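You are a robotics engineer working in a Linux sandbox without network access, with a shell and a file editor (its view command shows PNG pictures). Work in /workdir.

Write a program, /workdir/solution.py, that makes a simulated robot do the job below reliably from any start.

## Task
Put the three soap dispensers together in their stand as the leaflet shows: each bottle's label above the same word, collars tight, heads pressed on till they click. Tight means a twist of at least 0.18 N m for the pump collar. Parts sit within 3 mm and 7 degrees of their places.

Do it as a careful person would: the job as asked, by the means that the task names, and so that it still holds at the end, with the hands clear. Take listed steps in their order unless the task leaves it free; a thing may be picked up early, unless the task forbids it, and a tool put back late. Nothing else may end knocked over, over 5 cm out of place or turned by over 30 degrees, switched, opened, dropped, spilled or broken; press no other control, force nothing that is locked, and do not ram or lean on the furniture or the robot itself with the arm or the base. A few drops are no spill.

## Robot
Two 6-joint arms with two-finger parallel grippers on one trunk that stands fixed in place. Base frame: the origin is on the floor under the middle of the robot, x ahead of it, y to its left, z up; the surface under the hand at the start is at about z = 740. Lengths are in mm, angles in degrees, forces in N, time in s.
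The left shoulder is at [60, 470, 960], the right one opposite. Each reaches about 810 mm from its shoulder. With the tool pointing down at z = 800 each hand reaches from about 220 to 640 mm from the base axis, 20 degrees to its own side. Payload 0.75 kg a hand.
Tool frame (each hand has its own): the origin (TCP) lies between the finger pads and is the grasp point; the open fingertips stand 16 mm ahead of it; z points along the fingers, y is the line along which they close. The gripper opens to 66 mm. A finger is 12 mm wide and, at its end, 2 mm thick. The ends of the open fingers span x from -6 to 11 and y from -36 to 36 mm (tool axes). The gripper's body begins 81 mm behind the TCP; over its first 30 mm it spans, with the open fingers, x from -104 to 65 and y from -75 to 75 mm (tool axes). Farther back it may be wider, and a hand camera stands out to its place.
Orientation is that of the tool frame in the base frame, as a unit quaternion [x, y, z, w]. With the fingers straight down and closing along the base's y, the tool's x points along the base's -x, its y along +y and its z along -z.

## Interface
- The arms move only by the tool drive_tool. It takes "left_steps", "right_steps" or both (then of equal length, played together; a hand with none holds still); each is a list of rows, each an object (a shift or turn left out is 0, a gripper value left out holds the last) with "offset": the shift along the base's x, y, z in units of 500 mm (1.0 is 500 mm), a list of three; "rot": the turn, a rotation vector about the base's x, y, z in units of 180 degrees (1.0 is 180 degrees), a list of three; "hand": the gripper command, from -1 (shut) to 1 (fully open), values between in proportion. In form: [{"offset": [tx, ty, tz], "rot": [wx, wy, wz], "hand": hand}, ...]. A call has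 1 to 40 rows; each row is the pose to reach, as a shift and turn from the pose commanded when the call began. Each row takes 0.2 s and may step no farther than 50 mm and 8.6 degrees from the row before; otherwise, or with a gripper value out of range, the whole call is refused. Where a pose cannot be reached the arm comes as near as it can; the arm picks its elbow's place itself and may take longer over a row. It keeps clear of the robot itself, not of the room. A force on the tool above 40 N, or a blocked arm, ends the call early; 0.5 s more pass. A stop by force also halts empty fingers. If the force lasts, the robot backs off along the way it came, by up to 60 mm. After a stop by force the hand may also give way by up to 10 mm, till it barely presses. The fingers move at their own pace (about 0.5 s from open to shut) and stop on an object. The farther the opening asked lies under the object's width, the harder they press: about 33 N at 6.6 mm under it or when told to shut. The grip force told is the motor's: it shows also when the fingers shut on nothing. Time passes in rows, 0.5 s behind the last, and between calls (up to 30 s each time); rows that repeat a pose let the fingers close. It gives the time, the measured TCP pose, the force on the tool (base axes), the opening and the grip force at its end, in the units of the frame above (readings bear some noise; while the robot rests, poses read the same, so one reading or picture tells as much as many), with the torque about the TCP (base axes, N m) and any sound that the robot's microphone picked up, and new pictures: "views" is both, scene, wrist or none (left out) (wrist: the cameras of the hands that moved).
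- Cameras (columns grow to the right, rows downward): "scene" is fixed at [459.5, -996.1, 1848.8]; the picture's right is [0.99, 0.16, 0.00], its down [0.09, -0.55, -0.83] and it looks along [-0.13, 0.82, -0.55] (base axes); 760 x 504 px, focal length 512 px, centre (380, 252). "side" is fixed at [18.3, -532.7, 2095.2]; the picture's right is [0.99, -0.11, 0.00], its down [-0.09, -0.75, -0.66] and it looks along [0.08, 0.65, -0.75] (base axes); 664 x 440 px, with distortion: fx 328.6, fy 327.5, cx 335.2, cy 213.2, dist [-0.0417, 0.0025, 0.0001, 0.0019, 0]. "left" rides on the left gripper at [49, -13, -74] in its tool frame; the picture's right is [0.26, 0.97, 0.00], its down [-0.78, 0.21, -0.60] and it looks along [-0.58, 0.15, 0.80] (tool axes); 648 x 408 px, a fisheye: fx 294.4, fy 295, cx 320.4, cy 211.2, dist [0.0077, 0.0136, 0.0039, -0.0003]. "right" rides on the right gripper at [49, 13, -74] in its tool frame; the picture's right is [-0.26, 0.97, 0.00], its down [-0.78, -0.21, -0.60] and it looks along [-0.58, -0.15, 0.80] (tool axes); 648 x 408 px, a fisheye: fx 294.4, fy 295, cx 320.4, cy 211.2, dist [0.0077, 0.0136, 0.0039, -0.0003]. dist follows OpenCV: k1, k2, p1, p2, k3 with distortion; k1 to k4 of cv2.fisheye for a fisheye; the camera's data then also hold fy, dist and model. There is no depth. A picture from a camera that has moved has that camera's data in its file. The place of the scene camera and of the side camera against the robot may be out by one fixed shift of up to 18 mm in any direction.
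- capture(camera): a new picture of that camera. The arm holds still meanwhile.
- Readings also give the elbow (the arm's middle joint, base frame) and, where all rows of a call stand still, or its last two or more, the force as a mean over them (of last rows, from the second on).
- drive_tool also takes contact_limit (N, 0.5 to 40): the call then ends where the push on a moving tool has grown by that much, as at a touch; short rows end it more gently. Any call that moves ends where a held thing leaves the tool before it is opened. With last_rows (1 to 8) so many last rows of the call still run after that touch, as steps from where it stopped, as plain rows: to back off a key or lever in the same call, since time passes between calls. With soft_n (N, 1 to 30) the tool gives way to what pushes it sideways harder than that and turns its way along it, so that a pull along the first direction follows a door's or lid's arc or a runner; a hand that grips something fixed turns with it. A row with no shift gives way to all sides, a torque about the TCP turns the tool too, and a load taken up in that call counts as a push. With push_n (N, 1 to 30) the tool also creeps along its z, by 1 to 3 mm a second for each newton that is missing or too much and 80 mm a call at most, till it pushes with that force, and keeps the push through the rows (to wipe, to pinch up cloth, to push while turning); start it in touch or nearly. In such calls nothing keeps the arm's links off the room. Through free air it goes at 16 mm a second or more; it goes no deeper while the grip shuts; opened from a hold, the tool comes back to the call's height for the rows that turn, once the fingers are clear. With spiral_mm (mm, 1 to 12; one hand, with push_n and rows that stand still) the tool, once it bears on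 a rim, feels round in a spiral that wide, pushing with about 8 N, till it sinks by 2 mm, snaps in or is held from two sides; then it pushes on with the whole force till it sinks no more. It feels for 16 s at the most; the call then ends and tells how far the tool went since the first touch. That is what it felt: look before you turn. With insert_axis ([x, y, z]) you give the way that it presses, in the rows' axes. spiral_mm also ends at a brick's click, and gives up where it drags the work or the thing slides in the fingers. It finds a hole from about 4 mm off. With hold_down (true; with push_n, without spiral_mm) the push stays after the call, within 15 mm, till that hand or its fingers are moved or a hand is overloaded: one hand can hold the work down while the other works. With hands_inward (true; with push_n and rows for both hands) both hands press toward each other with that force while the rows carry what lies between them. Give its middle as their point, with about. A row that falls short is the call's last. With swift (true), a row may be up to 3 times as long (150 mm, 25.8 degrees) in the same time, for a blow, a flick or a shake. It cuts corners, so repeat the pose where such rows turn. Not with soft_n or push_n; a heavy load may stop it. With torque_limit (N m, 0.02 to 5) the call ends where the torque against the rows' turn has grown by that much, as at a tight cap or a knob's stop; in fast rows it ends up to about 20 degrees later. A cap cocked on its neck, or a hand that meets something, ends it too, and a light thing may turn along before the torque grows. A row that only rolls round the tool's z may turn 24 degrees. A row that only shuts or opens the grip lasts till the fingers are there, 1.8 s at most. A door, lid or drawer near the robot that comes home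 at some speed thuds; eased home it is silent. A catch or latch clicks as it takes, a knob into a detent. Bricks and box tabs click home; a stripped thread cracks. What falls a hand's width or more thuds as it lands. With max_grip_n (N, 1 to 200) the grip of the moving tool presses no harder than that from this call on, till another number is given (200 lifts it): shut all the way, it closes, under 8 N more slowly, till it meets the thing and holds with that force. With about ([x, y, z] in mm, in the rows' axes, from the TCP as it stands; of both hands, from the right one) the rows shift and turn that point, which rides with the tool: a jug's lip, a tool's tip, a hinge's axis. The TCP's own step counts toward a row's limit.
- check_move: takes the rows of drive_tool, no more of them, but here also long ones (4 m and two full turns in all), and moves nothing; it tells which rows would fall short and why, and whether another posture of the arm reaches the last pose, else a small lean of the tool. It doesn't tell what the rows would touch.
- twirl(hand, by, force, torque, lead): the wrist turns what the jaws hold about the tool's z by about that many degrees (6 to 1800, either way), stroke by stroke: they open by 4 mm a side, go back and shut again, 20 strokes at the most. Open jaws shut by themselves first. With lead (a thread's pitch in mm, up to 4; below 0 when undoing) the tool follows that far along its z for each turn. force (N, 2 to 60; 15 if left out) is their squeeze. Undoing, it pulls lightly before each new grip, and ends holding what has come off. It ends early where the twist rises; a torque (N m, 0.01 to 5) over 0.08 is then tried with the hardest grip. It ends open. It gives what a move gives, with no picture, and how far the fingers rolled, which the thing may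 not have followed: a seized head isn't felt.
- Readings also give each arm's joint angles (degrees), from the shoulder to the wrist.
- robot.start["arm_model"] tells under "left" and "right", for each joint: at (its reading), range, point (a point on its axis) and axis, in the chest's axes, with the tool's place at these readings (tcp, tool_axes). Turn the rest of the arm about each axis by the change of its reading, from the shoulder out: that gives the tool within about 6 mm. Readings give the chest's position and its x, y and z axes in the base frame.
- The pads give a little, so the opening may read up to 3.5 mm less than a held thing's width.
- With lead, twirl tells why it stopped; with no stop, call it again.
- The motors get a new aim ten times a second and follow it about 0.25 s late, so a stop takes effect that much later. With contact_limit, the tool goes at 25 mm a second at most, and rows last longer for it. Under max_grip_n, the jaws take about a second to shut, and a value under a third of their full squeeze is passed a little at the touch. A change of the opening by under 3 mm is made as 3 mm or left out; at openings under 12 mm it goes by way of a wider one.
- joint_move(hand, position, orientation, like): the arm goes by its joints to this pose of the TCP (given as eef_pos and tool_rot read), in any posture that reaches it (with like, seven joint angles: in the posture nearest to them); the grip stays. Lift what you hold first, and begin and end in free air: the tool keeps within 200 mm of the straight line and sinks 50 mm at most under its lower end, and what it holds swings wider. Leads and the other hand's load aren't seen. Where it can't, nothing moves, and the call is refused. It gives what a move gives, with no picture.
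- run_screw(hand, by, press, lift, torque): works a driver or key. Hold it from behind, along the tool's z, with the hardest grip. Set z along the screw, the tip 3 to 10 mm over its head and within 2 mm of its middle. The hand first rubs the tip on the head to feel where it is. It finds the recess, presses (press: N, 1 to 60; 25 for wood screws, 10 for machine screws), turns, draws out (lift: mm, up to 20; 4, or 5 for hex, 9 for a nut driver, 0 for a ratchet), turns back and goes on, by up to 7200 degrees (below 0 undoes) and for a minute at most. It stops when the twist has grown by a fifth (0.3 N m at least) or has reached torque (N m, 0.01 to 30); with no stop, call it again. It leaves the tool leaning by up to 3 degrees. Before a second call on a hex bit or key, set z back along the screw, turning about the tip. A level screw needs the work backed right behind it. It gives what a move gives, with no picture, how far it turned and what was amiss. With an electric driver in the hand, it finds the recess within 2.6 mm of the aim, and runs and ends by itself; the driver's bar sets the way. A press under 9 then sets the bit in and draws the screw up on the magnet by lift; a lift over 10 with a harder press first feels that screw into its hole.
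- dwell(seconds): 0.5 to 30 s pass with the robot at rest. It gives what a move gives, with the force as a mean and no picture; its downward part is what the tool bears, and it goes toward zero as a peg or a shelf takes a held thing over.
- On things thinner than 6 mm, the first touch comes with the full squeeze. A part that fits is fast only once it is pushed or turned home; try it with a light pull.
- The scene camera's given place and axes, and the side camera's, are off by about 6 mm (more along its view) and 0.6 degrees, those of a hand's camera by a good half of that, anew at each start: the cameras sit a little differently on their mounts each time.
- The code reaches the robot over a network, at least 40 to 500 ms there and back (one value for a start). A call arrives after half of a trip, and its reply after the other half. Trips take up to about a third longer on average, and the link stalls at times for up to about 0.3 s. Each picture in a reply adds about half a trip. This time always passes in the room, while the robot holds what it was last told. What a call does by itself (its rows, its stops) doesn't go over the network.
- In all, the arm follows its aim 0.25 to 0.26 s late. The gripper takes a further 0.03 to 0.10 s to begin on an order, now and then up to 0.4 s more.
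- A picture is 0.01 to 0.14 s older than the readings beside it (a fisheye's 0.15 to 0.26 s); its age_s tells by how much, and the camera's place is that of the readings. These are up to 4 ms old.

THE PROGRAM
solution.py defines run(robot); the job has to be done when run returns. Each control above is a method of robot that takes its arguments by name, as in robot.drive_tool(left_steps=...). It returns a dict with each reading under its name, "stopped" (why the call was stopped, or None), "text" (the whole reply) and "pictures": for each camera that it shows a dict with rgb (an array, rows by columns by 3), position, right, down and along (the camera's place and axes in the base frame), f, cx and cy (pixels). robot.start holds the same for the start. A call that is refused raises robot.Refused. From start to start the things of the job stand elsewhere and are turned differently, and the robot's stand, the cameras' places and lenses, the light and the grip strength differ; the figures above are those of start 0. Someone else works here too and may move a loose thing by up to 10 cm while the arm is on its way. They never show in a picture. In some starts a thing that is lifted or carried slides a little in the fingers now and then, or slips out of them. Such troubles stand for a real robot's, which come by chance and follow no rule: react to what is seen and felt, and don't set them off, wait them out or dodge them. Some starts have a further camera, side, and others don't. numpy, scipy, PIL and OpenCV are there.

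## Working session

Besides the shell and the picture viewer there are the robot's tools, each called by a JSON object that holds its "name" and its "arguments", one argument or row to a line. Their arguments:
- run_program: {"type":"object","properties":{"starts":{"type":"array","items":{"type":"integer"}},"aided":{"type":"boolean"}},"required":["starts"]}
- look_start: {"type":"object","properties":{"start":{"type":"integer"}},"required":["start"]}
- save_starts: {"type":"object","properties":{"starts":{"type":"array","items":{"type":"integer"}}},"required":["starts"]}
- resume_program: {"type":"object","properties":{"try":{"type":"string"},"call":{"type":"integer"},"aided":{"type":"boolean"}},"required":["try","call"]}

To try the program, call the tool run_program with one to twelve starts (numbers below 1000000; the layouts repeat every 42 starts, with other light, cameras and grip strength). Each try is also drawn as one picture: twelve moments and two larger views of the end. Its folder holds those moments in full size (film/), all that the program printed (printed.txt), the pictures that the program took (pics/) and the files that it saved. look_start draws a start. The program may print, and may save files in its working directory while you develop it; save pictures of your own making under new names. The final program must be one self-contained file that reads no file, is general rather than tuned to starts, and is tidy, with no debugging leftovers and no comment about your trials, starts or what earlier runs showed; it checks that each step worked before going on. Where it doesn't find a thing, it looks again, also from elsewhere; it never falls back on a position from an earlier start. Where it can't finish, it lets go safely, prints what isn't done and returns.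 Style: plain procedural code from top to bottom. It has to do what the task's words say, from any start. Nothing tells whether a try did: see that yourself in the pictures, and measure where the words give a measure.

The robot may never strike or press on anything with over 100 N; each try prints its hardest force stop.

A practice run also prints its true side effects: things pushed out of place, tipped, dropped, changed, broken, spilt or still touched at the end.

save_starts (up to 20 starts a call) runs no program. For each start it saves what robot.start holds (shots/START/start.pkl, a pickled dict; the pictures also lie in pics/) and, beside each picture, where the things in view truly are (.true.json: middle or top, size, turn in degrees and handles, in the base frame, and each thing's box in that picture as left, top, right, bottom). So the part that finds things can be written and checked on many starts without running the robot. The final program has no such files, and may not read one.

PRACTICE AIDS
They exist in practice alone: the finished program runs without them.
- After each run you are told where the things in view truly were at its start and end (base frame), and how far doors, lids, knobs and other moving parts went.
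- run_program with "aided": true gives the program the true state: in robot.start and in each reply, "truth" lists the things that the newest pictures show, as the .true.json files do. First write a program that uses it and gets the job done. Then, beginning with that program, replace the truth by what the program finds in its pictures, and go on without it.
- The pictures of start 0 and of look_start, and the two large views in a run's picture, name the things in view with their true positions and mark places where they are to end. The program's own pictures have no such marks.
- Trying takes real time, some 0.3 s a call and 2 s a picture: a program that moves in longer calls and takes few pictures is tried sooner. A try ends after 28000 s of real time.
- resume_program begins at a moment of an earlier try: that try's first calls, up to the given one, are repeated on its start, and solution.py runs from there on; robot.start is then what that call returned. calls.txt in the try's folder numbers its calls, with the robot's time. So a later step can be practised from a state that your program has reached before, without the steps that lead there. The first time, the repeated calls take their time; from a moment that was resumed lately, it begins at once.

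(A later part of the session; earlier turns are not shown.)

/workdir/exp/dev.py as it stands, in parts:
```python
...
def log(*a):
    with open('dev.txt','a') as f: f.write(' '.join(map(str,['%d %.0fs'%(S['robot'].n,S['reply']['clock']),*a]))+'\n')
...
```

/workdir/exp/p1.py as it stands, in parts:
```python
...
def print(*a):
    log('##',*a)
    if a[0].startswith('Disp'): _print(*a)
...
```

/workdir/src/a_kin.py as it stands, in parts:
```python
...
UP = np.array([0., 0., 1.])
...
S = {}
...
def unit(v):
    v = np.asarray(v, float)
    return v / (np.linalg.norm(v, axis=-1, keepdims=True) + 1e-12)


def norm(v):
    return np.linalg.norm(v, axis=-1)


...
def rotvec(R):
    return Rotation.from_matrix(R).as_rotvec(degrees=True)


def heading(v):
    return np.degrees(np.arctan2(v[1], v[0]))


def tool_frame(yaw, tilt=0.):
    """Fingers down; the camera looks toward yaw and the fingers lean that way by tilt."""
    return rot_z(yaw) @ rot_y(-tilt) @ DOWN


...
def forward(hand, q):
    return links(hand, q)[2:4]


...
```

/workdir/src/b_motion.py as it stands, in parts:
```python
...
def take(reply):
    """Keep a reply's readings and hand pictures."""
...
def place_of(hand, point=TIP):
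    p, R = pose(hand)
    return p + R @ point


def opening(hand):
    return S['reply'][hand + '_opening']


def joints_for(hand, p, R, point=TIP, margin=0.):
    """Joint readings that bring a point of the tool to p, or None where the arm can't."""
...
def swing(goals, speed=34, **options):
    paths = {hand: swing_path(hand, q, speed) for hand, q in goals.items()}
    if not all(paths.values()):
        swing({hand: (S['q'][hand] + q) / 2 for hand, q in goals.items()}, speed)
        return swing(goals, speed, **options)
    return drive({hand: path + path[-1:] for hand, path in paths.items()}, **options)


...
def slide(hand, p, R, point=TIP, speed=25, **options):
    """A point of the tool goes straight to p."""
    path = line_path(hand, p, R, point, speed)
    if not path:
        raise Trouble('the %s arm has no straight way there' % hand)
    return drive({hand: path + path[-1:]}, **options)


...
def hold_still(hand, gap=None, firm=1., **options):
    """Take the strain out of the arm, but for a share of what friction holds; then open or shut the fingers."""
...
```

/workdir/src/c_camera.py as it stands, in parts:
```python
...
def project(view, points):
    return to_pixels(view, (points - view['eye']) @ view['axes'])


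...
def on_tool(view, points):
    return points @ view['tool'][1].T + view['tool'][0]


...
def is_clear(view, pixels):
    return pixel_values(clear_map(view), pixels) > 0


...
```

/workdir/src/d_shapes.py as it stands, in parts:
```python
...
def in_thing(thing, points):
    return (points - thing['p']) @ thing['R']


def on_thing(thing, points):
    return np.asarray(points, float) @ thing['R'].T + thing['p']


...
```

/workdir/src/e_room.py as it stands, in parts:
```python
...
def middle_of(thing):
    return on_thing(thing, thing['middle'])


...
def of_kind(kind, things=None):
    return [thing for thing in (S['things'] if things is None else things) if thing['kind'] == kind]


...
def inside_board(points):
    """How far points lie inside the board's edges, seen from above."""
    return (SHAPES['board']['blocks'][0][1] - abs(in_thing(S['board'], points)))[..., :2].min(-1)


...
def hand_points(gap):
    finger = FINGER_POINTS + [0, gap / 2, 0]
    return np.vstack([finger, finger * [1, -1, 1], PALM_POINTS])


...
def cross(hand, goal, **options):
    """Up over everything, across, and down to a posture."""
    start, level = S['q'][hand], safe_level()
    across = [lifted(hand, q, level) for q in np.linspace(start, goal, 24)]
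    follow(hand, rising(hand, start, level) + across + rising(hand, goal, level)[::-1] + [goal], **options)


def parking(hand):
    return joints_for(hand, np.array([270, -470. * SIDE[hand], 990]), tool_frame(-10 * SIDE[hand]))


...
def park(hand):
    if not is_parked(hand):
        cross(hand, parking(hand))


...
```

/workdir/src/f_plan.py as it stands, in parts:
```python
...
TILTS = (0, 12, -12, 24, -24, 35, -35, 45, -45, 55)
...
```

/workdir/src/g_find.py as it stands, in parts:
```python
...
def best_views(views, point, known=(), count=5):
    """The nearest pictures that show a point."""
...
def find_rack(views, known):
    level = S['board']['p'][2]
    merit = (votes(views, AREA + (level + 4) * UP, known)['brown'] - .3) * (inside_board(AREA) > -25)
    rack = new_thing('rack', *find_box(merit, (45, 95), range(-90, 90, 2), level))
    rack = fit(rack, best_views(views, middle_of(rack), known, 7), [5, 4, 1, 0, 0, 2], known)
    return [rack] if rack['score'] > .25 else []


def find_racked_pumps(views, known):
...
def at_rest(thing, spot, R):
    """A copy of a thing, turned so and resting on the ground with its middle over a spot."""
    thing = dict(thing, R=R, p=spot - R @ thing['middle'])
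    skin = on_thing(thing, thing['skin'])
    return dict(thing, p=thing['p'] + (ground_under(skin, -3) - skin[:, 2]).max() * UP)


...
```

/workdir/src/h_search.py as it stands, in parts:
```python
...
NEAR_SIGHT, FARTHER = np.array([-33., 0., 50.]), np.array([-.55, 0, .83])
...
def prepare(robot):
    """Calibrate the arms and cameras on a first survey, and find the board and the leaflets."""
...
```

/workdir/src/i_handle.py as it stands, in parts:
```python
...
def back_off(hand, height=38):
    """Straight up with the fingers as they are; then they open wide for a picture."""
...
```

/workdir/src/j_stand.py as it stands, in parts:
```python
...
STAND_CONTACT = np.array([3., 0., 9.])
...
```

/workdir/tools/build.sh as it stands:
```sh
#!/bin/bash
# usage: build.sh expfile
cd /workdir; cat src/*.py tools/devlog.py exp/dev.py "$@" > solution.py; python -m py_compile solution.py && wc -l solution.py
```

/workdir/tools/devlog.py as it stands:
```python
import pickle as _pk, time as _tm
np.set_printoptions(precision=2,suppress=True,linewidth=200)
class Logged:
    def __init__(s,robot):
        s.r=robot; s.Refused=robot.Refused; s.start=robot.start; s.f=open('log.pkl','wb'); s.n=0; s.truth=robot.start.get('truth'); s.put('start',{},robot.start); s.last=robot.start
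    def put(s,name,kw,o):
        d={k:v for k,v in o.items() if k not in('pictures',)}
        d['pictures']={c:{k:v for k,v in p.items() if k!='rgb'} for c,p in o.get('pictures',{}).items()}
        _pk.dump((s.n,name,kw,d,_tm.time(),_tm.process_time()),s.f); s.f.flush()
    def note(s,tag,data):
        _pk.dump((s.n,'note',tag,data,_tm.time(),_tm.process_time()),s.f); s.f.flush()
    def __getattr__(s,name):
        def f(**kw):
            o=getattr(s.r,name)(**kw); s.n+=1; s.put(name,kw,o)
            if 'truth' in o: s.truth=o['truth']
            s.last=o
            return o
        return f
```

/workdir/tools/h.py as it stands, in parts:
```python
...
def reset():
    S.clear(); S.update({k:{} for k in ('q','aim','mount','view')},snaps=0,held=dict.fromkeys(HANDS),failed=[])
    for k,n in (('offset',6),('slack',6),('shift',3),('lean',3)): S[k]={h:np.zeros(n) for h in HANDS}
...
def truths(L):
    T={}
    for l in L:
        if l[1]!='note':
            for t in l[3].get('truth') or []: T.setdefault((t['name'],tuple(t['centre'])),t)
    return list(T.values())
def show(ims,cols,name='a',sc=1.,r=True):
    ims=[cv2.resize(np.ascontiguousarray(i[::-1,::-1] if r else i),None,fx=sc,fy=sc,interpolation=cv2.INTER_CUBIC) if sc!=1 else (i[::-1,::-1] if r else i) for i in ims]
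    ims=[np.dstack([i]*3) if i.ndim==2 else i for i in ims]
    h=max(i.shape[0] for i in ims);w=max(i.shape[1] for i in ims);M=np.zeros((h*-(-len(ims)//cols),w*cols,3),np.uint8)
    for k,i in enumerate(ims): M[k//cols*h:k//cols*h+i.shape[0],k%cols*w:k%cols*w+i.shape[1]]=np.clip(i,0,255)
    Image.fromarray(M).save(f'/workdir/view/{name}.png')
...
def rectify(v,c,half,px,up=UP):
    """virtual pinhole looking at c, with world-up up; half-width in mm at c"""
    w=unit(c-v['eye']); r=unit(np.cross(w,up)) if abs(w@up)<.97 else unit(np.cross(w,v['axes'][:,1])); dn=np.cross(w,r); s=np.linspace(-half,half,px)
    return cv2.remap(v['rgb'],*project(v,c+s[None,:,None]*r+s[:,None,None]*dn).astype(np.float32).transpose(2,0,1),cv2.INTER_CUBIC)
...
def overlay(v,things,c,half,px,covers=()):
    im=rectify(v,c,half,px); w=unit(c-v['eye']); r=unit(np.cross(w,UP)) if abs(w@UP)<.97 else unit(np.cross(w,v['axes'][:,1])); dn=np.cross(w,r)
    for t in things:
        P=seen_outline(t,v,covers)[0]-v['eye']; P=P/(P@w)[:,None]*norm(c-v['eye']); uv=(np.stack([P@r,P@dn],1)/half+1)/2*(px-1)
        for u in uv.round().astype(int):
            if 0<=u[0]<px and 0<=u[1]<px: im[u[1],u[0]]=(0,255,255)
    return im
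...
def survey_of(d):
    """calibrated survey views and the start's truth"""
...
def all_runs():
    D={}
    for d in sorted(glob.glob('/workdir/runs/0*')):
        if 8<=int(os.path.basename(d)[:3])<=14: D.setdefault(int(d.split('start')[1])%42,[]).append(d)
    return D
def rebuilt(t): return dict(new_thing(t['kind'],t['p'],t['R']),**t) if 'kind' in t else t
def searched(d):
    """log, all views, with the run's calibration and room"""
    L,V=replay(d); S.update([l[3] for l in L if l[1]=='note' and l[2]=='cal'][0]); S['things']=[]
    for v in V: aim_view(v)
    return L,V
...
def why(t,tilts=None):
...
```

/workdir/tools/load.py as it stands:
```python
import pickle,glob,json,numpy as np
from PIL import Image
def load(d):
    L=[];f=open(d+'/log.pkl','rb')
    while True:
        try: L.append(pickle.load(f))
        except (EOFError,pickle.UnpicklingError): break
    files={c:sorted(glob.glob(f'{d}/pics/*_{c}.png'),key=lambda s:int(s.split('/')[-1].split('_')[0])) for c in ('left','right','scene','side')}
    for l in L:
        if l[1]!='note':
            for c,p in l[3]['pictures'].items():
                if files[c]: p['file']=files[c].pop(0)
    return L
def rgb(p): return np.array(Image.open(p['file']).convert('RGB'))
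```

```bash
cat /tmp/o1 /tmp/o2; cd /tmp/mock; for k in 2 11 17 1 35; do echo == $k; grep "RELAY\|##" $k/dev.txt | cut -c1-170 | head -14; done
```

```text
2 20 [6, 6, 6] relays 6 pulls 1 troubles 0 calls 323 t 791 cpu 74 []
11 20 [6, 6, 6] relays 7 pulls 1 troubles 0 calls 326 t 762 cpu 74 []
17 20 [6, 6, 5] relays 6 pulls 1 troubles 10 calls 338 t 855 cpu 242 []
18 20 [6, 6, 6] relays 12 pulls 1 troubles 0 calls 375 t 965 cpu 152 []
1 20 [5, 5, 4] relays 5 pulls 1 troubles 10 calls 313 t 836 cpu 76 []
35 20 [5, 5, 4] relays 6 pulls 1 troubles 10 calls 327 t 902 cpu 67 []
36 20 [5, 5, 4] relays 5 pulls 1 troubles 10 calls 306 t 792 cpu 66 []
32 20 [6, 6, 6] relays 8 pulls 2 troubles 0 calls 350 t 842 cpu 68 []
40 20 [6, 6, 6] relays 5 pulls 1 troubles 0 calls 315 t 739 cpu 48 []
4 20 [6, 6, 6] relays 8 pulls 1 troubles 0 calls 337 t 822 cpu 60 []
8 20 [6, 6, 6] relays 7 pulls 1 troubles 0 calls 328 t 801 cpu 55 []
30 20 [6, 6, 6] relays 7 pulls 1 troubles 0 calls 331 t 796 cpu 54 []
3 20 [6, 6, 6] relays 6 pulls 1 troubles 0 calls 322 t 790 cpu 62 []
== 2
0 0s RELAY seal [376.9 212.8 752.5] yaw 18 tilt 0 None s0.60 left cost 0 grip -60/0 to [444. 431. 752.] lean 0 cpu 7
9 21s RELAY collar [298.   -3.2 751.6] yaw -5 tilt 0 None s0.60 left cost 0 grip -60/0 to [430. 514. 752.] lean 0 cpu 7
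16 42s RELAY head [367.5  35.9 751.3] yaw 79 tilt 0 None s0.60 left cost 12 grip -160/0 to [349. 542. 752.] lean 0 cpu 8
23 64s RELAY spring [431.5 223.8 752. ] yaw 32 tilt 0 None s0.60 left cost 6 grip -60/0 to [308. 221. 752.] lean 0 cpu 9
274 652s RELAY head [ 492.1 -372.9  761.5] yaw -74 tilt 180 None s0.60 right cost 202 grip -102/-135 to [ 508. -376.  756.] lean 100 cpu 48
286 696s RELAY head [ 508.2 -376.5  750.5] yaw -80 tilt 81 None s0.60 right cost 91 grip 102/-68 to [ 433. -242.  756.] lean 20 cpu 75
323 791s ## Dispenser 1: done
323 791s ## Dispenser 2: done
323 791s ## Dispenser 3: done
== 11
0 0s RELAY seal [268.7 111.2 753.5] yaw 5 tilt 0 None s0.60 left cost 0 grip -60/0 to [417. 291. 752.] lean 0 cpu 81
9 21s RELAY collar [272.2 -12.4 753.2] yaw -6 tilt 0 None s0.60 right cost 0 grip 75/0 to [ 376. -267.  752.] lean 0 cpu 82
17 44s RELAY head [ 327.1 -209.9  753.2] yaw 67 tilt 0 None s0.60 right cost 13 grip -20/0 to [ 295. -295.  752.] lean 0 cpu 83
24 60s RELAY head [ 306.9 -124.   753.9] yaw 120 tilt 0 None s0.60 right cost 16 grip -20/0 to [ 403. -420.  740.] lean 0 cpu 84
31 79s RELAY spring [ 275.3 -217.6  752.1] yaw -12 tilt 0 None s0.60 right cost 6 grip 60/0 to [ 349. -337.  752.] lean 0 cpu 85
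278 623s RELAY head [ 521.2 -418.8  761.2] yaw -171 tilt 180 None s0.60 right cost 203 grip 90/-135 to [ 396. -231.  768.] lean 100 cpu 130
288 658s RELAY head [ 395.6 -230.6  762.8] yaw 147 tilt 81 None s0.60 right cost 121 grip 78/45 to [417. 124. 752.] lean 0 cpu 148
326 762s ## Dispenser 1: done
326 762s ## Dispenser 2: done
326 762s ## Dispenser 3: done
== 17
0 0s RELAY bottleo [ 376.6 -132.3  751.9] yaw 58 tilt 0 None s0.60 right cost 0 grip 0/0 to [ 390. -323.  751.] lean 0 cpu 154
8 22s RELAY collar [439.4   1.8 751.6] yaw 1 tilt 0 None s0.60 left cost 23 grip -45/12 to [471. 193. 751.] lean 0 cpu 155
16 44s RELAY spring [376.9  82.5 752.6] yaw -19 tilt 0 None s0.60 left cost 0 grip -30/0 to [498. 263. 751.] lean 0 cpu 156
23 60s RELAY spring [339.5  91.8 752.1] yaw 34 tilt 0 None s0.60 left cost 1 grip -90/0 to [363. 235. 751.] lean 0 cpu 157
45 111s RELAY bottleg [576.1 189.2 754.7] yaw 91 tilt 44 None s0.60 left cost 106 grip -90/68 to [ 444. -127.  751.] lean 0 cpu 163
147 358s RELAY collar [502.3 404.6 748. ] yaw 93 tilt 34 None s0.60 left cost 100 grip -0/45 to [ 430. -141.  751.] lean 0 cpu 180
310 721s ## Trying again, as the head is out of reach.
313 735s ## Trying again, as the head is out of reach.
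316 750s ## Trying again, as the head is out of reach.
319 763s ## Trying again, as the head is out of reach.
322 778s ## Trying again, as the head is out of reach.
325 791s ## Trying again, as the head is out of reach.
328 806s ## Trying again, as the head is out of reach.
331 819s ## Trying again, as the head is out of reach.
== 1
0 0s RELAY head [ 336.2 -162.   752.3] yaw -114 tilt 0 None s0.60 right cost 15 grip 160/0 to [ 363. -309.  741.] lean 0 cpu 7
8 22s RELAY head [307.6  58.  753.3] yaw 167 tilt 0 None s0.60 left cost 2 grip 160/0 to [471. 459. 753.] lean 0 cpu 8
16 45s RELAY spring [ 386.6 -194.5  754.9] yaw -4 tilt 0 None s0.60 right cost 0 grip 45/0 to [ 430. -225.  753.] lean 0 cpu 9
39 98s RELAY bottleo [372.1 396.7 753.6] yaw -108 tilt 0 None s0.60 left cost 100 grip 180/45 to [ 430. -141.  753.] lean 0 cpu 18
46 121s RELAY bottleg [613.2 630.  770.3] yaw -30 tilt 91 None s0.60 left cost 163 grip 56/90 to [349. 193. 753.] lean 0 cpu 26
276 669s ## Trying again, as the spring is out of reach.
280 689s ## Trying again, as the spring is out of reach.
284 706s ## Trying again, as the spring is out of reach.
288 724s ## Trying again, as the spring is out of reach.
292 741s ## Trying again, as the spring is out of reach.
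296 760s ## Trying again, as the spring is out of reach.
300 777s ## Trying again, as the spring is out of reach.
304 795s ## Trying again, as the spring is out of reach.
308 813s ## Trying again, as the spring is out of reach.
== 35
0 0s RELAY seal [327.1 163.9 751.7] yaw 2 tilt 0 None s0.60 left cost 0 grip -45/0 to [498. 361. 751.] lean 0 cpu 82
9 21s RELAY head [ 413.6 -144.4  750.8] yaw 9 tilt 0 None s0.60 right cost 1 grip 20/0 to [ 417. -239.  751.] lean 0 cpu 83
17 42s RELAY head [ 325.7 -106.1  751.9] yaw 146 tilt 0 None s0.60 right cost 17 grip -160/0 to [ 430. -351.  739.] lean 0 cpu 85
24 59s RELAY collar [395.3 132.8 751.8] yaw 7 tilt 0 None s0.60 left cost 0 grip -60/0 to [471. 431. 751.] lean 0 cpu 85
32 82s RELAY head [486.7 -16.1 751.6] yaw 172 tilt 0 None s0.60 right cost 74 grip -130/24 to [ 525. -351.  739.] lean 0 cpu 87
55 139s RELAY bottleg [549.6 622.5 764.6] yaw -143 tilt 91 None s0.60 left cost 111 grip 90/-35 to [465. 245. 755.] lean 10 cpu 97
282 685s ## Trying again, as the spring is out of reach.
286 704s ## Trying again, as the spring is out of reach.
291 729s ## Trying again, as the spring is out of reach.
296 752s ## Trying again, as the spring is out of reach.
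301 777s ## Trying again, as the spring is out of reach.
306 800s ## Trying again, as the spring is out of reach.
311 825s ## Trying again, as the spring is out of reach.
316 848s ## Trying again, as the spring is out of reach.
```

```bash
kill -- -$(cat /tmp/bash_jobs.1000/f7078eaa7b2f/pid); cd /workdir; cat > /tmp/w.py <<'E'
exec(open('/workdir/tools/h.py').read())
def scn(k):
    reset(); sc=pickle.load(open('/tmp/scene%d.pkl'%k,'rb')); S.update(sc); S['stacks']=[[],[],[]]
    for t in S['things']: t['lengthwise']=False
def near(kind,x,y): return min(of_kind(kind),key=lambda t:norm(t['p'][:2]-[x,y]))
def only(t): S['things']=[u for u in S['things'] if u is t or u['kind']=='rack']
if __name__=='__main__':
  for k,kind,x,y in ((1,'spring',633,-46),(35,'spring',638,-114),(36,'spring',617,-125),(37,'spring',648,-109)):
    scn(k); t=near(kind,x,y); only(t); r=of_kind('rack')[0]
    if k==1: t.update(at_rest(t,middle_of(t),np.eye(3)))
    print(k,t['p'],inside_board(t['p']),'rack',r['p'],in_thing(r,t['p'])); why(t,TILTS+(-55,68))
E
python /tmp/w.py
```

```text
1 [633.49 -45.86 740.79] -7.757231680547875 rack [ 550.11 -108.19  752.44] [ 83.21  62.56 -11.65]
    r tilt 45 yaw 15 raised 7.8 ground 2.0 beside -16.4 -11.1 q3 44 q5 32
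    r tilt -45 yaw -165 raised 13.8 ground 2.0 beside -14.5 -1.8 q3 46 q5 31
    r tilt 55 yaw 15 raised 8.9 ground 2.0 beside -26.8 -11.0 q3 55 q5 24
    r tilt -55 yaw -165 raised 38.0 ground 2.0 beside -15.5 5.6 q3 57 q5 25
    r tilt 68 yaw 15 raised 31.1 ground 2.0 beside -17.9 -14.0 q3 63 q5 29
35 [ 637.98 -113.53  739.66] -11.473772069584584 rack [ 549.72 -142.07  750.65] [ 87.1   31.89 -10.99]
    r tilt -24 yaw -165 raised 8.8 ground 2.0 beside -10.9 8.0 q3 35 q5 54
    r tilt 35 yaw -30 raised 1.4 ground 2.0 beside -11.1 -7.8 q3 42 q5 47
    r tilt -35 yaw 150 raised 0.8 ground 2.0 beside -9.6 4.5 q3 44 q5 46
    r tilt 45 yaw 45 raised 10.6 ground 2.0 beside -11.1 -3.1 q3 45 q5 48
    r tilt -45 yaw -135 raised 13.0 ground 2.0 beside -10.9 3.9 q3 47 q5 47
    r tilt 55 yaw 45 raised 10.6 ground 2.0 beside -13.8 -8.2 q3 52 q5 45
    r tilt -55 yaw -135 raised 37.2 ground 2.0 beside -9.4 10.8 q3 54 q5 46
    r tilt 68 yaw 45 raised 30.4 ground 2.0 beside -11.3 -8.0 q3 57 q5 50
36 [ 616.99 -124.97  751.7 ] 3.5807623436074323 rack [ 547.4  -225.    750.27] [70.87 99.13  1.43]
    r tilt 24 yaw 0 raised 0.0 ground 4.4 beside -6.1 15.9 q3 44 q5 53
    r tilt -24 yaw 165 raised 0.0 ground 5.4 beside -2.4 10.7 q3 35 q5 62
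    r tilt 35 yaw 75 raised 0.0 ground 3.8 beside -6.4 -4.2 q3 43 q5 56
    r tilt -35 yaw -105 raised 0.0 ground 5.3 beside -6.1 -3.8 q3 44 q5 56
    r tilt 45 yaw 75 raised 0.0 ground 3.6 beside -8.7 -8.6 q3 51 q5 51
    r tilt -45 yaw -105 raised 0.9 ground 2.0 beside -8.5 -6.6 q3 52 q5 51
    r tilt 55 yaw -15 raised 0.0 ground 3.6 beside -14.9 -11.7 q3 63 q5 44
    r tilt -55 yaw 150 raised 25.1 ground 2.0 beside 0.8 3.0 q3 44 q5 63
    r tilt 68 yaw -15 raised 18.2 ground 2.0 beside -12.7 -12.5 q3 67 q5 51
37 [ 647.75 -109.01  738.67] -15.464132246205395 rack [ 559.89 -355.42  750.16] [ 90.72 245.37 -11.49]
    r tilt 35 yaw 15 raised 1.7 ground 2.0 beside 18.1 30.0 q3 45 q5 39
    r tilt -35 yaw -165 raised 0.6 ground 2.0 beside 16.5 30.0 q3 47 q5 38
    r tilt 45 yaw 0 raised 1.8 ground 2.0 beside 20.4 30.0 q3 46 q5 41
    r tilt -45 yaw -180 raised 13.3 ground 2.0 beside 25.6 30.0 q3 48 q5 41
    r tilt 55 yaw 0 raised 7.8 ground 2.0 beside 23.9 30.0 q3 54 q5 38
    r tilt -55 yaw -180 raised 37.5 ground 2.0 beside 30.0 30.0 q3 57 q5 39
    r tilt 68 yaw 0 raised 30.7 ground 2.0 beside 30.0 30.0 q3 60 q5 43
```

```bash
cd /workdir; cat > /tmp/v1.py <<'E'
exec(open('/workdir/tools/h.py').read())
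d='runs/017_start1056'; L,V=searched(d)
for t in truths([l for l in L if l[0]<12]):
    if not any(n in t['name'] for n in('seal','spring','collar','head','bottle')): print(t)
sc=[l[3] for l in L if l[1]=='note' and l[2]=='scene'][0]; r=[rebuilt(t) for t in sc['things'] if t['kind']=='rack'][0]
c=middle_of(r); vs=sorted(V,key=lambda v:norm(v['eye']-c)+1000*(not is_clear(v,project(v,c))))[:18:3]
show([overlay(v,[r],c,120,400) for v in vs],3,r=False)
E
python /tmp/v1.py | cut -c1-330
```

```text
{'name': 'dispenser stand', 'centre': [477.0, -34.0, 769.0], 'size': [270.0, 80.0, 34.0], 'yaw': -92.0, 'tilt': 0, 'foot_top_z': [752.0, 786.0]}
{'name': 'soap pump', 'centre': [509.0, -270.0, 816.0], 'size': [23.0, 23.0, 105.0], 'yaw': -92.0, 'tilt': 0, 'foot_top_z': [764.0, 869.0]}
{'name': 'soap pump', 'centre': [507.0, -325.0, 816.0], 'size': [23.0, 23.0, 105.0], 'yaw': -92.0, 'tilt': 0, 'foot_top_z': [764.0, 869.0]}
{'name': 'soap pump', 'centre': [505.0, -380.0, 816.0], 'size': [23.0, 23.0, 105.0], 'yaw': -92.0, 'tilt': 0, 'foot_top_z': [764.0, 869.0]}
```

View /workdir/view/a.png

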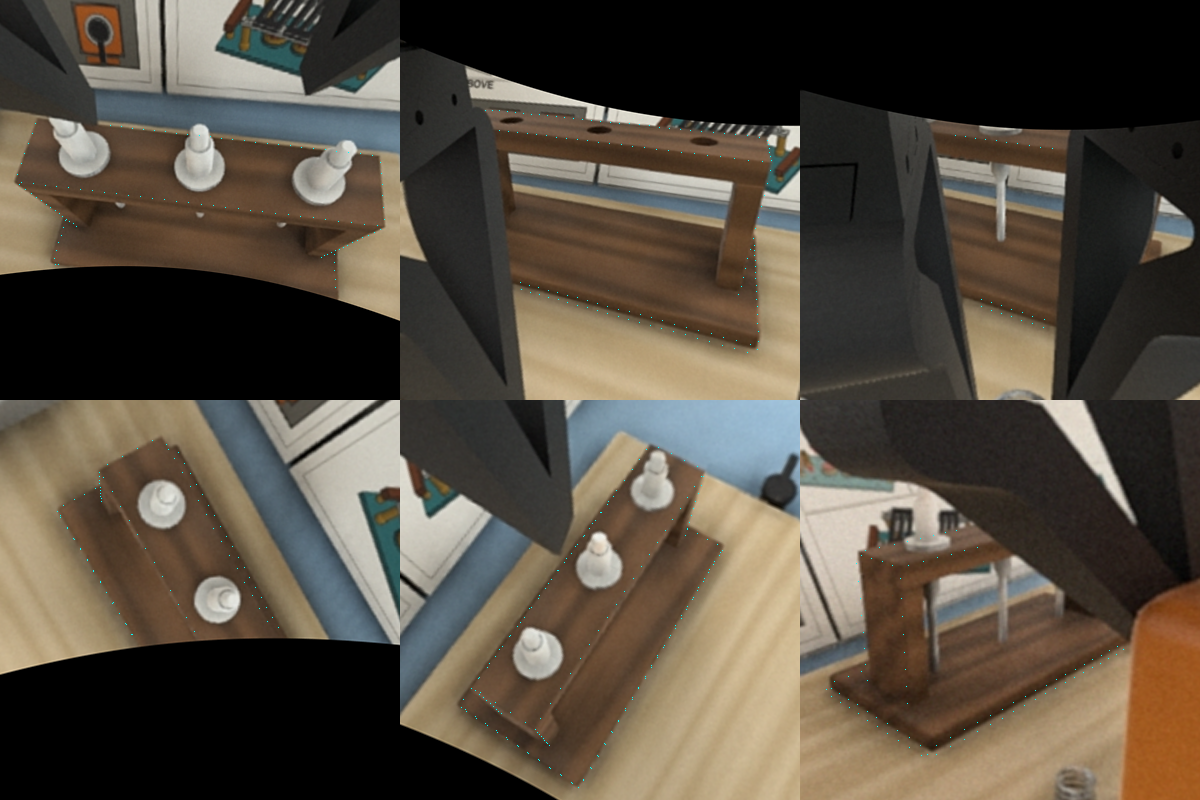

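```bash
cd /workdir; cat > /tmp/v1.py <<'E'
exec(open('/workdir/tools/h.py').read())
D=all_runs(); ims=[]
for k,c in ((1,(633,-46,750)),(35,(638,-114,748)),(36,(617,-125,758)),(7,(619,190,760))):
    d=D[k][-1]; V,T=survey_of(d); c=np.array(c,float); sc=pickle.load(open('/tmp/scene%d.pkl'%k,'rb')); S.update(sc)
    TT=[]
    for dd in D[k]: TT+=truths(load(dd))
    print(k,d,sorted({(tuple(t['centre']),t['tilt']) for t in TT if 'spring' in t['name']}))
    ims+=[rectify(v,c,60,300) for v in best_views(V,c,[t for t in sc['things'] if t['kind']=='rack'],4)]
show(ims,4,r=False)
E
python /tmp/v1.py | cut -c1-330
```

```text
1 /workdir/runs/012_start85 [((384.0, -196.0, 760.0), 0), ((448.0, 101.0, 895.0), 0), ((449.0, 100.0, 920.0), 1), ((449.0, 102.0, 910.0), 1), ((449.0, 102.0, 915.0), 0), ((450.0, 100.0, 911.0), 1), ((450.0, 100.0, 928.0), 1), ((450.0, 102.0, 911.0), 1), ((451.0, 102.0, 911.0), 1), ((469.0, 83.0, 914.0), 1), ((470.0, 5.0, 768.0),
35 /workdir/runs/014_start875 [((341.0, 413.0, 760.0), 0), ((561.0, 306.0, 760.0), 0), ((636.0, -112.0, 748.0), 0)]
36 /workdir/runs/014_start876 [((464.0, 289.0, 760.0), 0), ((603.0, 66.0, 760.0), 0), ((604.0, 66.0, 760.0), 0), ((624.0, -121.0, 760.0), 0)]
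7 /workdir/runs/009_start49 [((292.0, -53.0, 760.0), 0), ((333.0, 95.0, 760.0), 0), ((336.0, 95.0, 760.0), 0), ((337.0, 95.0, 760.0), 0), ((443.0, 111.0, 760.0), 0), ((620.0, 189.0, 760.0), 0)]
```

View /workdir/view/a.png

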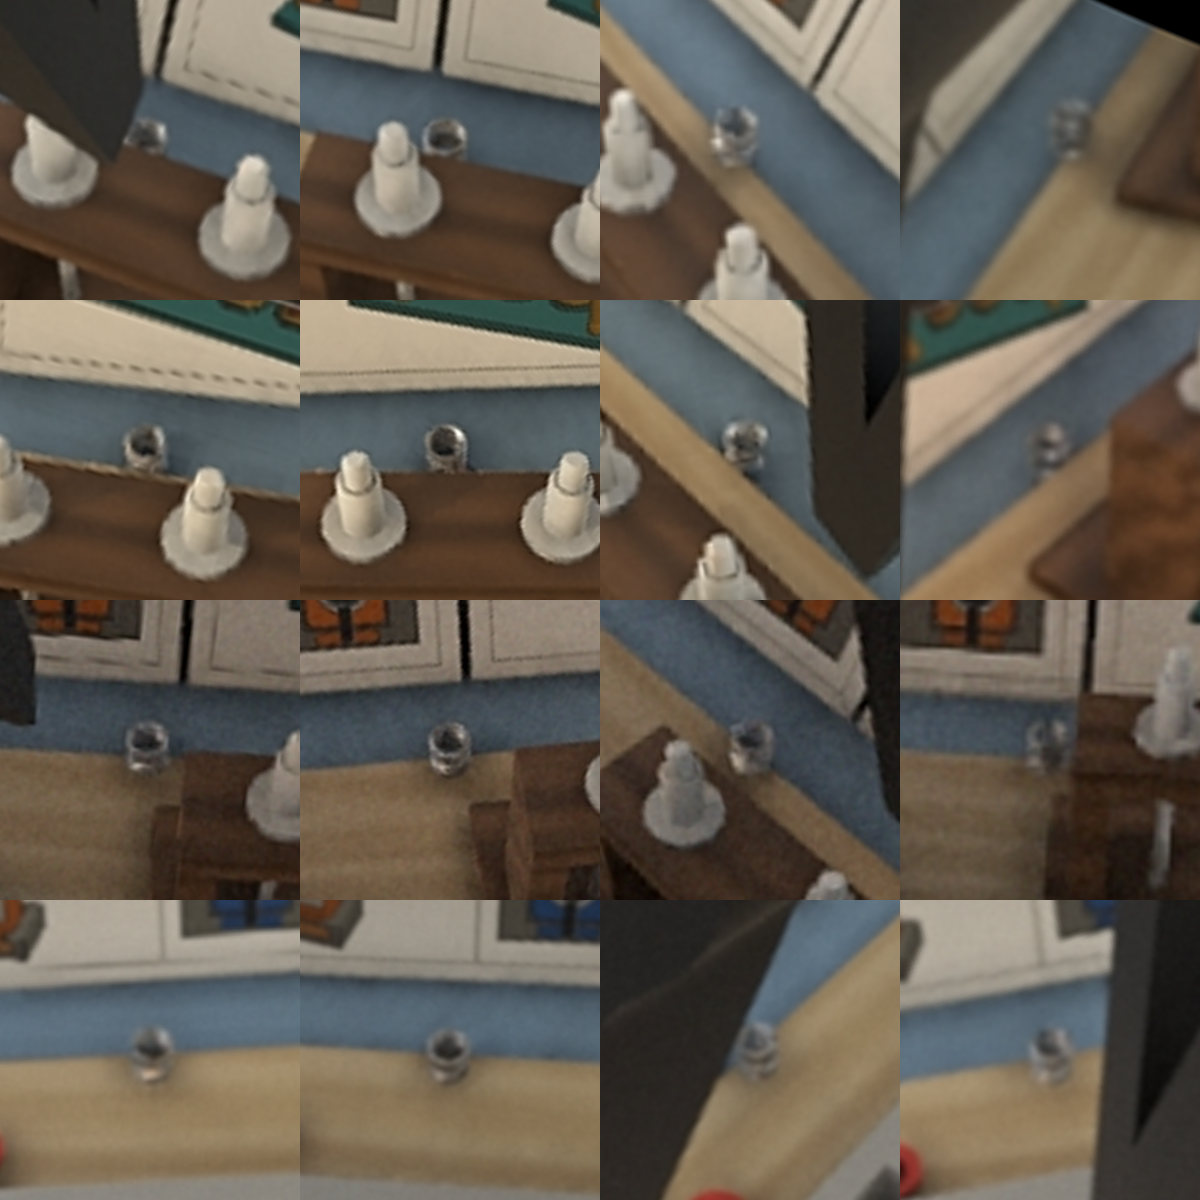

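```bash
cd /workdir; cat > /tmp/v1.py <<'E'
exec(open('/workdir/tools/h.py').read())
N={}
for f in glob.glob('shots/*/pics/*.true.json')+glob.glob('start0/pics/*.true.json'):
    j=json.load(open(f)); j=j if isinstance(j,list) else j.get('things',j)
    for t in j: N.setdefault(t['name'],t)
for d in glob.glob('runs/01[4-7]*'):
    for t in truths(load(d)): N.setdefault(t['name'],t)
for n,t in N.items(): print(t)
E
python /tmp/v1.py | cut -c1-250; ls runs/017_start1056; ls runs/017_start1056/film | head -20
```

```text
{'name': 'dispenser stand', 'centre': [504.0, -15.0, 769.0], 'size': [270.0, 80.0, 34.0], 'yaw': -90.0, 'tilt': 0, 'foot_top_z': [752.0, 786.0], 'box': [403, 254, 430, 309]}
{'name': 'blue dispenser bottle', 'centre': [545.0, 306.0, 805.0], 'size': [50.0, 50.0, 107.0], 'yaw': -145.0, 'tilt': 0, 'foot_top_z': [752.0, 859.0], 'box': [411, 212, 426, 236]}
{'name': 'neck seal', 'centre': [419.0, 172.0, 756.0], 'size': [24.0, 24.0, 9.0], 'yaw': -163.0, 'tilt': 0, 'foot_top_z': [752.0, 761.0]}
{'name': 'soap pump', 'centre': [545.0, -250.0, 816.0], 'size': [23.0, 23.0, 105.0], 'yaw': -90.0, 'tilt': 0, 'foot_top_z': [764.0, 869.0], 'box': [433, 311, 439, 320]}
{'name': 'pump spring', 'centre': [401.0, -184.0, 760.0], 'size': [18.0, 17.0, 16.0], 'yaw': 92.0, 'tilt': 0, 'foot_top_z': [752.0, 768.0]}
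{'name': 'green dispenser bottle', 'centre': [608.0, 391.0, 805.0], 'size': [50.0, 50.0, 107.0], 'yaw': 138.0, 'tilt': 0, 'foot_top_z': [752.0, 859.0], 'box': [423, 201, 437, 224]}
{'name': 'orange dispenser bottle', 'centre': [448.0, 291.0, 805.0], 'size': [50.0, 50.0, 107.0], 'yaw': 82.0, 'tilt': 0, 'foot_top_z': [752.0, 859.0], 'box': [391, 213, 404, 236]}
{'name': 'pump collar', 'centre': [450.0, 435.0, 756.0], 'size': [34.0, 34.0, 18.0], 'yaw': -16.0, 'tilt': 29, 'foot_top_z': [738.0, 774.0], 'box': [391, 211, 398, 215]}
{'name': 'pump head', 'centre': [455.0, -434.0, 762.0], 'size': [26.0, 49.0, 21.0], 'yaw': -124.0, 'tilt': 0, 'foot_top_z': [752.0, 773.0], 'box': [406, 368, 420, 381]}
{'name': 'dispenser board', 'centre': [449.0, 178.0, 746.0], 'size': [880.0, 350.0, 12.0], 'yaw': -90.0, 'tilt': 0, 'foot_top_z': [740.0, 752.0]}
{'name': 'pump holder', 'centre': [567.0, -81.0, 794.0], 'size': [190.0, 90.0, 84.0], 'yaw': -89.0, 'tilt': 0, 'foot_top_z': [752.0, 836.0]}
{'name': 'soap dispenser leaflet', 'centre': [769.0, 180.0, 873.0], 'size': [420.0, 193.0, 265.0], 'yaw': -90.0, 'tilt': 0, 'foot_top_z': [740.0, 1005.0]}
{'name': 'hot plate leaflet', 'centre': [818.0, 655.0, 873.0], 'size': [420.0, 193.0, 265.0], 'yaw': -90.0, 'tilt': 0, 'foot_top_z': [740.0, 1005.0]}
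{'name': 'tealight warmer leaflet', 'centre': [819.0, -195.0, 873.0], 'size': [420.0, 193.0, 265.0], 'yaw': -90.0, 'tilt': 0, 'foot_top_z': [740.0, 1005.0]}
calls.txt
dev.txt
film
film.png
log.pkl
pics
printed.txt
solution.py
00_0s.png
01_35s.png
02_60s.png
03_128s.png
04_166s.png
05_236s.png
06_294s.png
07_408s.png
08_505s.png
09_699s.png
10_822s.png
11_958s.png
```

```bash
cd /workdir; cat > /tmp/v1.py <<'E'
exec(open('/workdir/tools/h.py').read())
# see one hand through the other hand's camera
d='runs/017_start1056'; ims=[]
for d in sorted(glob.glob('runs/017*')):
    L,V=searched(d); n=[l[0] for l in L if l[1]=='note' and l[2]=='cal'][0]
    for v in V:
        if v['n']>n: break
        o=[u for u in V if u['n']==v['n'] and u is not v]
        if not o: continue
        o=o[0]; c=on_tool(o,np.array([0,0,-70.])); px=project(v,c)
        if 60<px[0]<590 and 30<px[1]<380 and is_clear(v,px): ims.append((norm(c-v['eye']),v,o,c))
    if len(ims)>12: break
print(len(ims),[int(i[0]) for i in ims])
out=[]
for _,v,o,c in sorted(ims,key=lambda i:i[0])[:6]:
    im=rectify(v,c,140,400); w=unit(c-v['eye']); r=unit(np.cross(w,UP)); dn=np.cross(w,r)
    P=on_tool(o,hand_points(66))-v['eye']; P=P/(P@w)[:,None]*norm(c-v['eye']); uv=(np.stack([P@r,P@dn],1)/140+1)/2*399
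    for u in uv.round().astype(int): cv2.circle(im,tuple(int(x) for x in u),1,(0,255,255),-1)
    out.append(im)
if out: show(out,3,r=False)
E
python /tmp/v1.py; python - <<'E'
from PIL import Image
im=Image.open('/workdir/runs/017_start1056/film.png'); print(im.size)
print(Image.open('/workdir/runs/017_start1056/film/05_236s.png').size)
E
```

```text
0 []
(1280, 1000)
(640, 400)
```

View /workdir/runs/017_start1056/film/05_236s.png

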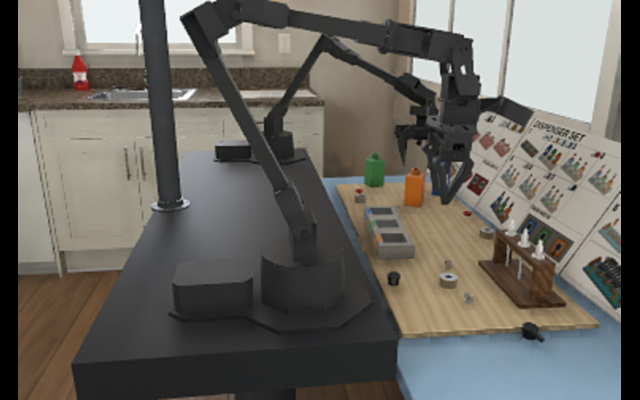

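```bash
cd /workdir; cat > exp/e7.py <<'E'
def probe(hand,p,R):
    p0,R0=forward(hand,S['aim'][hand]); rows=[]
    for q in (np.r_[p[:2],950],p):
        rows.append({'offset':((q-p0)/500).tolist(),'rot':(rotvec(R@R0.T)/180).tolist()})
    o=S['robot'].check_move(**{hand+'_steps':rows}); log('probe',p,heading(-R[:,0]).round(),o['text'][:260].replace('\n',' | '))
def run(robot):
    V=prepare(Logged(robot)); S['things']+=find_rack(V,[]); rack=S['things'][0]; S['things']+=find_racked_pumps(V,S['things'])
    park('left'); park('right')
    for x in (120,150,165,180,195,210,225,240,255): probe('right',np.array([x,-200,770.]),tool_frame(0))
    for y in (0,-720,-760): probe('right',np.array([140,y,770.]),tool_frame(0))
    for x in (260,280,300): probe('right',np.array([x,-110,770.]),tool_frame(15,24))
    c=np.array([420,60,1000.])
    cross('right',joints_for('right',c+[0,0,-10],tool_frame(90,50),NEAR_SIGHT+170*FARTHER))
    for yaw in (0,-45,-90,-135,45,90):
        swing({'left':joints_for('left',c-70*UP,tool_frame(yaw),np.zeros(3),-5)},gap=66 if yaw<1 else 30); take(S['robot'].capture(camera='right'))
    swing({'left':parking('left')},gap=66)
    R=rack['R']@tool_frame(90); p=on_thing(rack,[0,-27,76])
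    cross('right',joints_for('right',p+60*UP,R,STAND_CONTACT),gap=66,views='wrist')
    slide('right',p,R,STAND_CONTACT,15); hold_still('right',0,max_grip_n=200); log('grip',opening('right'),place_of('right'),S['reply']['right_ft_force'])
    for h in (6,15):
        slide('right',p+h*UP,R,STAND_CONTACT,6,views='wrist'); log(h,place_of('right',STAND_CONTACT)-p,S['reply']['right_ft_force'],[t for t in S['robot'].truth if 'holder' in t['name']])
    slide('right',p,R,STAND_CONTACT,6); hold_still('right',66,firm=0); back_off('right',60)
E
tools/build.sh exp/e7.py
```

```text
2127 solution.py
```

{"name": "run_program", "arguments": {
  "starts": [35],
  "aided": true
}}

```text
start 35: the program crashed; ended at 99 s after 31 calls; force stops 0; side effects: none; picture: runs/018_start35/film.png
truly, at the start (base frame, mm): dispenser stand middle [521.0, 149.0, 769.0], turned -92.0 degrees; blue dispenser bottle middle [616.0, 268.0, 805.0], turned 125.0 degrees; neck seal middle [390.0, 474.0, 756.0], turned 70.0 degrees; soap pump middle [552.0, -87.0, 816.0], turned -92.0 degrees; pump spring middle [341.0, 413.0, 760.0], turned 154.0 degrees; green dispenser bottle middle [517.0, 665.0, 765.0], turned 129.0 degrees; neck seal middle [327.0, 163.0, 756.0], turned -78.0 degrees; soap pump middle [550.0, -142.0, 816.0], turned -92.0 degrees; pump spring middle [561.0, 306.0, 760.0], turned -1.0 degrees; orange dispenser bottle middle [470.0, 579.0, 805.0], turned -81.0 degrees; neck seal middle [642.0, 370.0, 756.0], turned -165.0 degrees; soap pump middle [548.0, -197.0, 816.0], turned -92.0 degrees; pump spring middle [636.0, -112.0, 748.0], turned 78.0 degrees; pump collar middle [417.0, 366.0, 761.0], turned 2.0 degrees; pump head middle [316.0,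 -99.0, 762.0], turned -124.0 degrees; pump collar middle [339.0, 293.0, 761.0], turned 9.0 degrees
truly, at the end (base frame, mm): dispenser stand middle [521.0, 149.0, 769.0], turned -92.0 degrees; blue dispenser bottle middle [616.0, 268.0, 805.0], turned 125.0 degrees; neck seal middle [390.0, 474.0, 756.0], turned 70.0 degrees; soap pump middle [552.0, -87.0, 816.0], turned -92.0 degrees; pump spring middle [341.0, 413.0, 760.0], turned 154.0 degrees; green dispenser bottle middle [517.0, 665.0, 765.0], turned 129.0 degrees; neck seal middle [327.0, 163.0, 756.0], turned -78.0 degrees; soap pump middle [550.0, -142.0, 816.0], turned -92.0 degrees; orange dispenser bottle middle [470.0, 579.0, 805.0], turned -81.0 degrees; neck seal middle [642.0, 370.0, 756.0], turned -165.0 degrees; soap pump middle [548.0, -197.0, 816.0], turned -92.0 degrees; pump spring middle [636.0, -112.0, 748.0], turned 78.0 degrees; pump collar middle [417.0, 366.0, 761.0], turned 2.0 degrees; pump head middle [316.0, -99.0, 762.0], turned -124.0 degrees; pump collar middle [339.0, 293.0, 761.0], turned 9.0 degrees; pump head middle [476.0, -14.0, 762.0], turned -99.0 degrees
Traceback (most recent call last):
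  File "solution.py", line 2120, in run
    swing({'left':joints_for('left',c-70*UP,tool_frame(yaw),np.zeros(3),-5)},gap=66 if yaw<1 else 30); take(S['robot'].capture(camera='right'))
                                                                                                       ~~~~^^^^^^^^^^^^^^^^^^^^^^^^^^^^^^^^^^^^
  File "solution.py", line 122, in take
    R = Rotation.from_quat(reply[hand + '_tool_rot']).as_matrix()
                           ~~~~~^^^^^^^^^^^^^^^^^^^^
KeyError: 'left_tool_rot'
```

```bash
cd /workdir; grep probe runs/018_start35/dev.txt | cut -c1-300; sed -i "s/take(S\['robot'\].capture(camera='right'))/hold_still('right',views='wrist')/; s/^    for x in (120.*//; s/^    for y in (0,-720.*//; s/^    for x in (260.*//" exp/e7.py; tools/build.sh exp/e7.py
```

```text
14 86s probe [ 120. -200.  770.] -0.0 right hand would fall short: row 2 (row 2: the arm would meet the robot's body; short by 84.0 mm and 0.0 degrees; no clear posture reaches the last pose from here)
15 86s probe [ 150. -200.  770.] -0.0 right hand would fall short: row 2 (row 2: the arm would meet the robot's body; short by 84.0 mm and 0.0 degrees; no clear posture reaches the last pose from here)
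16 86s probe [ 165. -200.  770.] -0.0 right hand would fall short: row 2 (row 2: the arm would meet the robot's body; short by 85.0 mm and 0.0 degrees; no clear posture reaches the last pose from here)
17 86s probe [ 180. -200.  770.] -0.0 right hand would fall short: row 2 (row 2: the arm would meet the robot's body; short by 85.0 mm and 0.0 degrees; no clear posture reaches the last pose from here)
18 86s probe [ 195. -200.  770.] -0.0 right hand would fall short: row 2 (row 2: the arm would meet the robot's body; short by 38.0 mm and 0.0 degrees; no clear posture reaches the last pose from here; it does with the tool turned by [0.0, 15.0, 0.0] degrees about the base axes)
19 86s probe [ 210. -200.  770.] -0.0 every row is in reach
20 86s probe [ 225. -200.  770.] -0.0 every row is in reach
21 86s probe [ 240. -200.  770.] -0.0 every row is in reach
22 86s probe [ 255. -200.  770.] -0.0 every row is in reach
23 86s probe [140.   0. 770.] -0.0 right hand would fall short: row 2 (row 2: the arm would meet the robot's body; short by 84.0 mm and 0.0 degrees; no clear posture reaches the last pose from here)
24 86s probe [ 140. -720.  770.] -0.0 every row is in reach
25 86s probe [ 140. -760.  770.] -0.0 every row is in reach
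26 86s probe [ 260. -110.  770.] 15.0 right hand would fall short: row 2 (row 2: the arm would meet the robot's body; short by 22.0 mm and 0.0 degrees; no clear posture reaches the last pose from here; it does with the tool turned by [-4.0, 14.0, 0.0] degrees about the base axes)
27 86s probe [ 280. -110.  770.] 15.0 every row is in reach
28 86s probe [ 300. -110.  770.] 15.0 every row is in reach
2127 solution.py
```

{"name": "run_program", "arguments": {
  "starts": [35],
  "aided": true
}}

```text
start 35: the program ran to its end; ended at 152 s after 36 calls; force stops 0; side effects: none; picture: runs/019_start35/film.png
truly, at the start (base frame, mm): dispenser stand middle [521.0, 149.0, 769.0], turned -92.0 degrees; blue dispenser bottle middle [616.0, 268.0, 805.0], turned 125.0 degrees; neck seal middle [390.0, 474.0, 756.0], turned 70.0 degrees; soap pump middle [552.0, -87.0, 816.0], turned -92.0 degrees; pump spring middle [341.0, 413.0, 760.0], turned 154.0 degrees; green dispenser bottle middle [517.0, 665.0, 765.0], turned 129.0 degrees; neck seal middle [327.0, 163.0, 756.0], turned -78.0 degrees; soap pump middle [550.0, -142.0, 816.0], turned -92.0 degrees; pump spring middle [561.0, 306.0, 760.0], turned -1.0 degrees; orange dispenser bottle middle [470.0, 579.0, 805.0], turned -81.0 degrees; neck seal middle [642.0, 370.0, 756.0], turned -165.0 degrees; soap pump middle [548.0, -197.0, 816.0], turned -92.0 degrees; pump spring middle [636.0, -112.0, 748.0], turned 78.0 degrees; pump collar middle [417.0, 366.0, 761.0], turned 2.0 degrees; pump head middle [316.0, -99.0, 762.0], turned -124.0 degrees; pump collar middle [339.0, 293.0, 761.0], turned 9.0 degrees
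truly, at the end (base frame, mm): dispenser stand middle [521.0, 149.0, 769.0], turned -92.0 degrees; blue dispenser bottle middle [616.0, 268.0, 805.0], turned 125.0 degrees; neck seal middle [390.0, 474.0, 756.0], turned 70.0 degrees; soap pump middle [550.0, -87.0, 816.0], turned -92.0 degrees; pump spring middle [341.0, 413.0, 760.0], turned 154.0 degrees; green dispenser bottle middle [517.0, 665.0, 765.0], turned 129.0 degrees; neck seal middle [327.0, 163.0, 756.0], turned -78.0 degrees; soap pump middle [548.0, -142.0, 816.0], turned -92.0 degrees; orange dispenser bottle middle [470.0, 579.0, 805.0], turned -81.0 degrees; neck seal middle [642.0, 370.0, 756.0], turned -165.0 degrees; soap pump middle [546.0, -197.0, 816.0], turned -92.0 degrees; pump spring middle [636.0, -112.0, 748.0], turned 78.0 degrees; pump collar middle [417.0, 366.0, 761.0], turned 2.0 degrees; pump head middle [316.0, -99.0, 762.0], turned -124.0 degrees; pump collar middle [339.0, 293.0, 761.0], turned 9.0 degrees; pump head middle [476.0, -14.0, 762.0], turned -99.0 degrees
```

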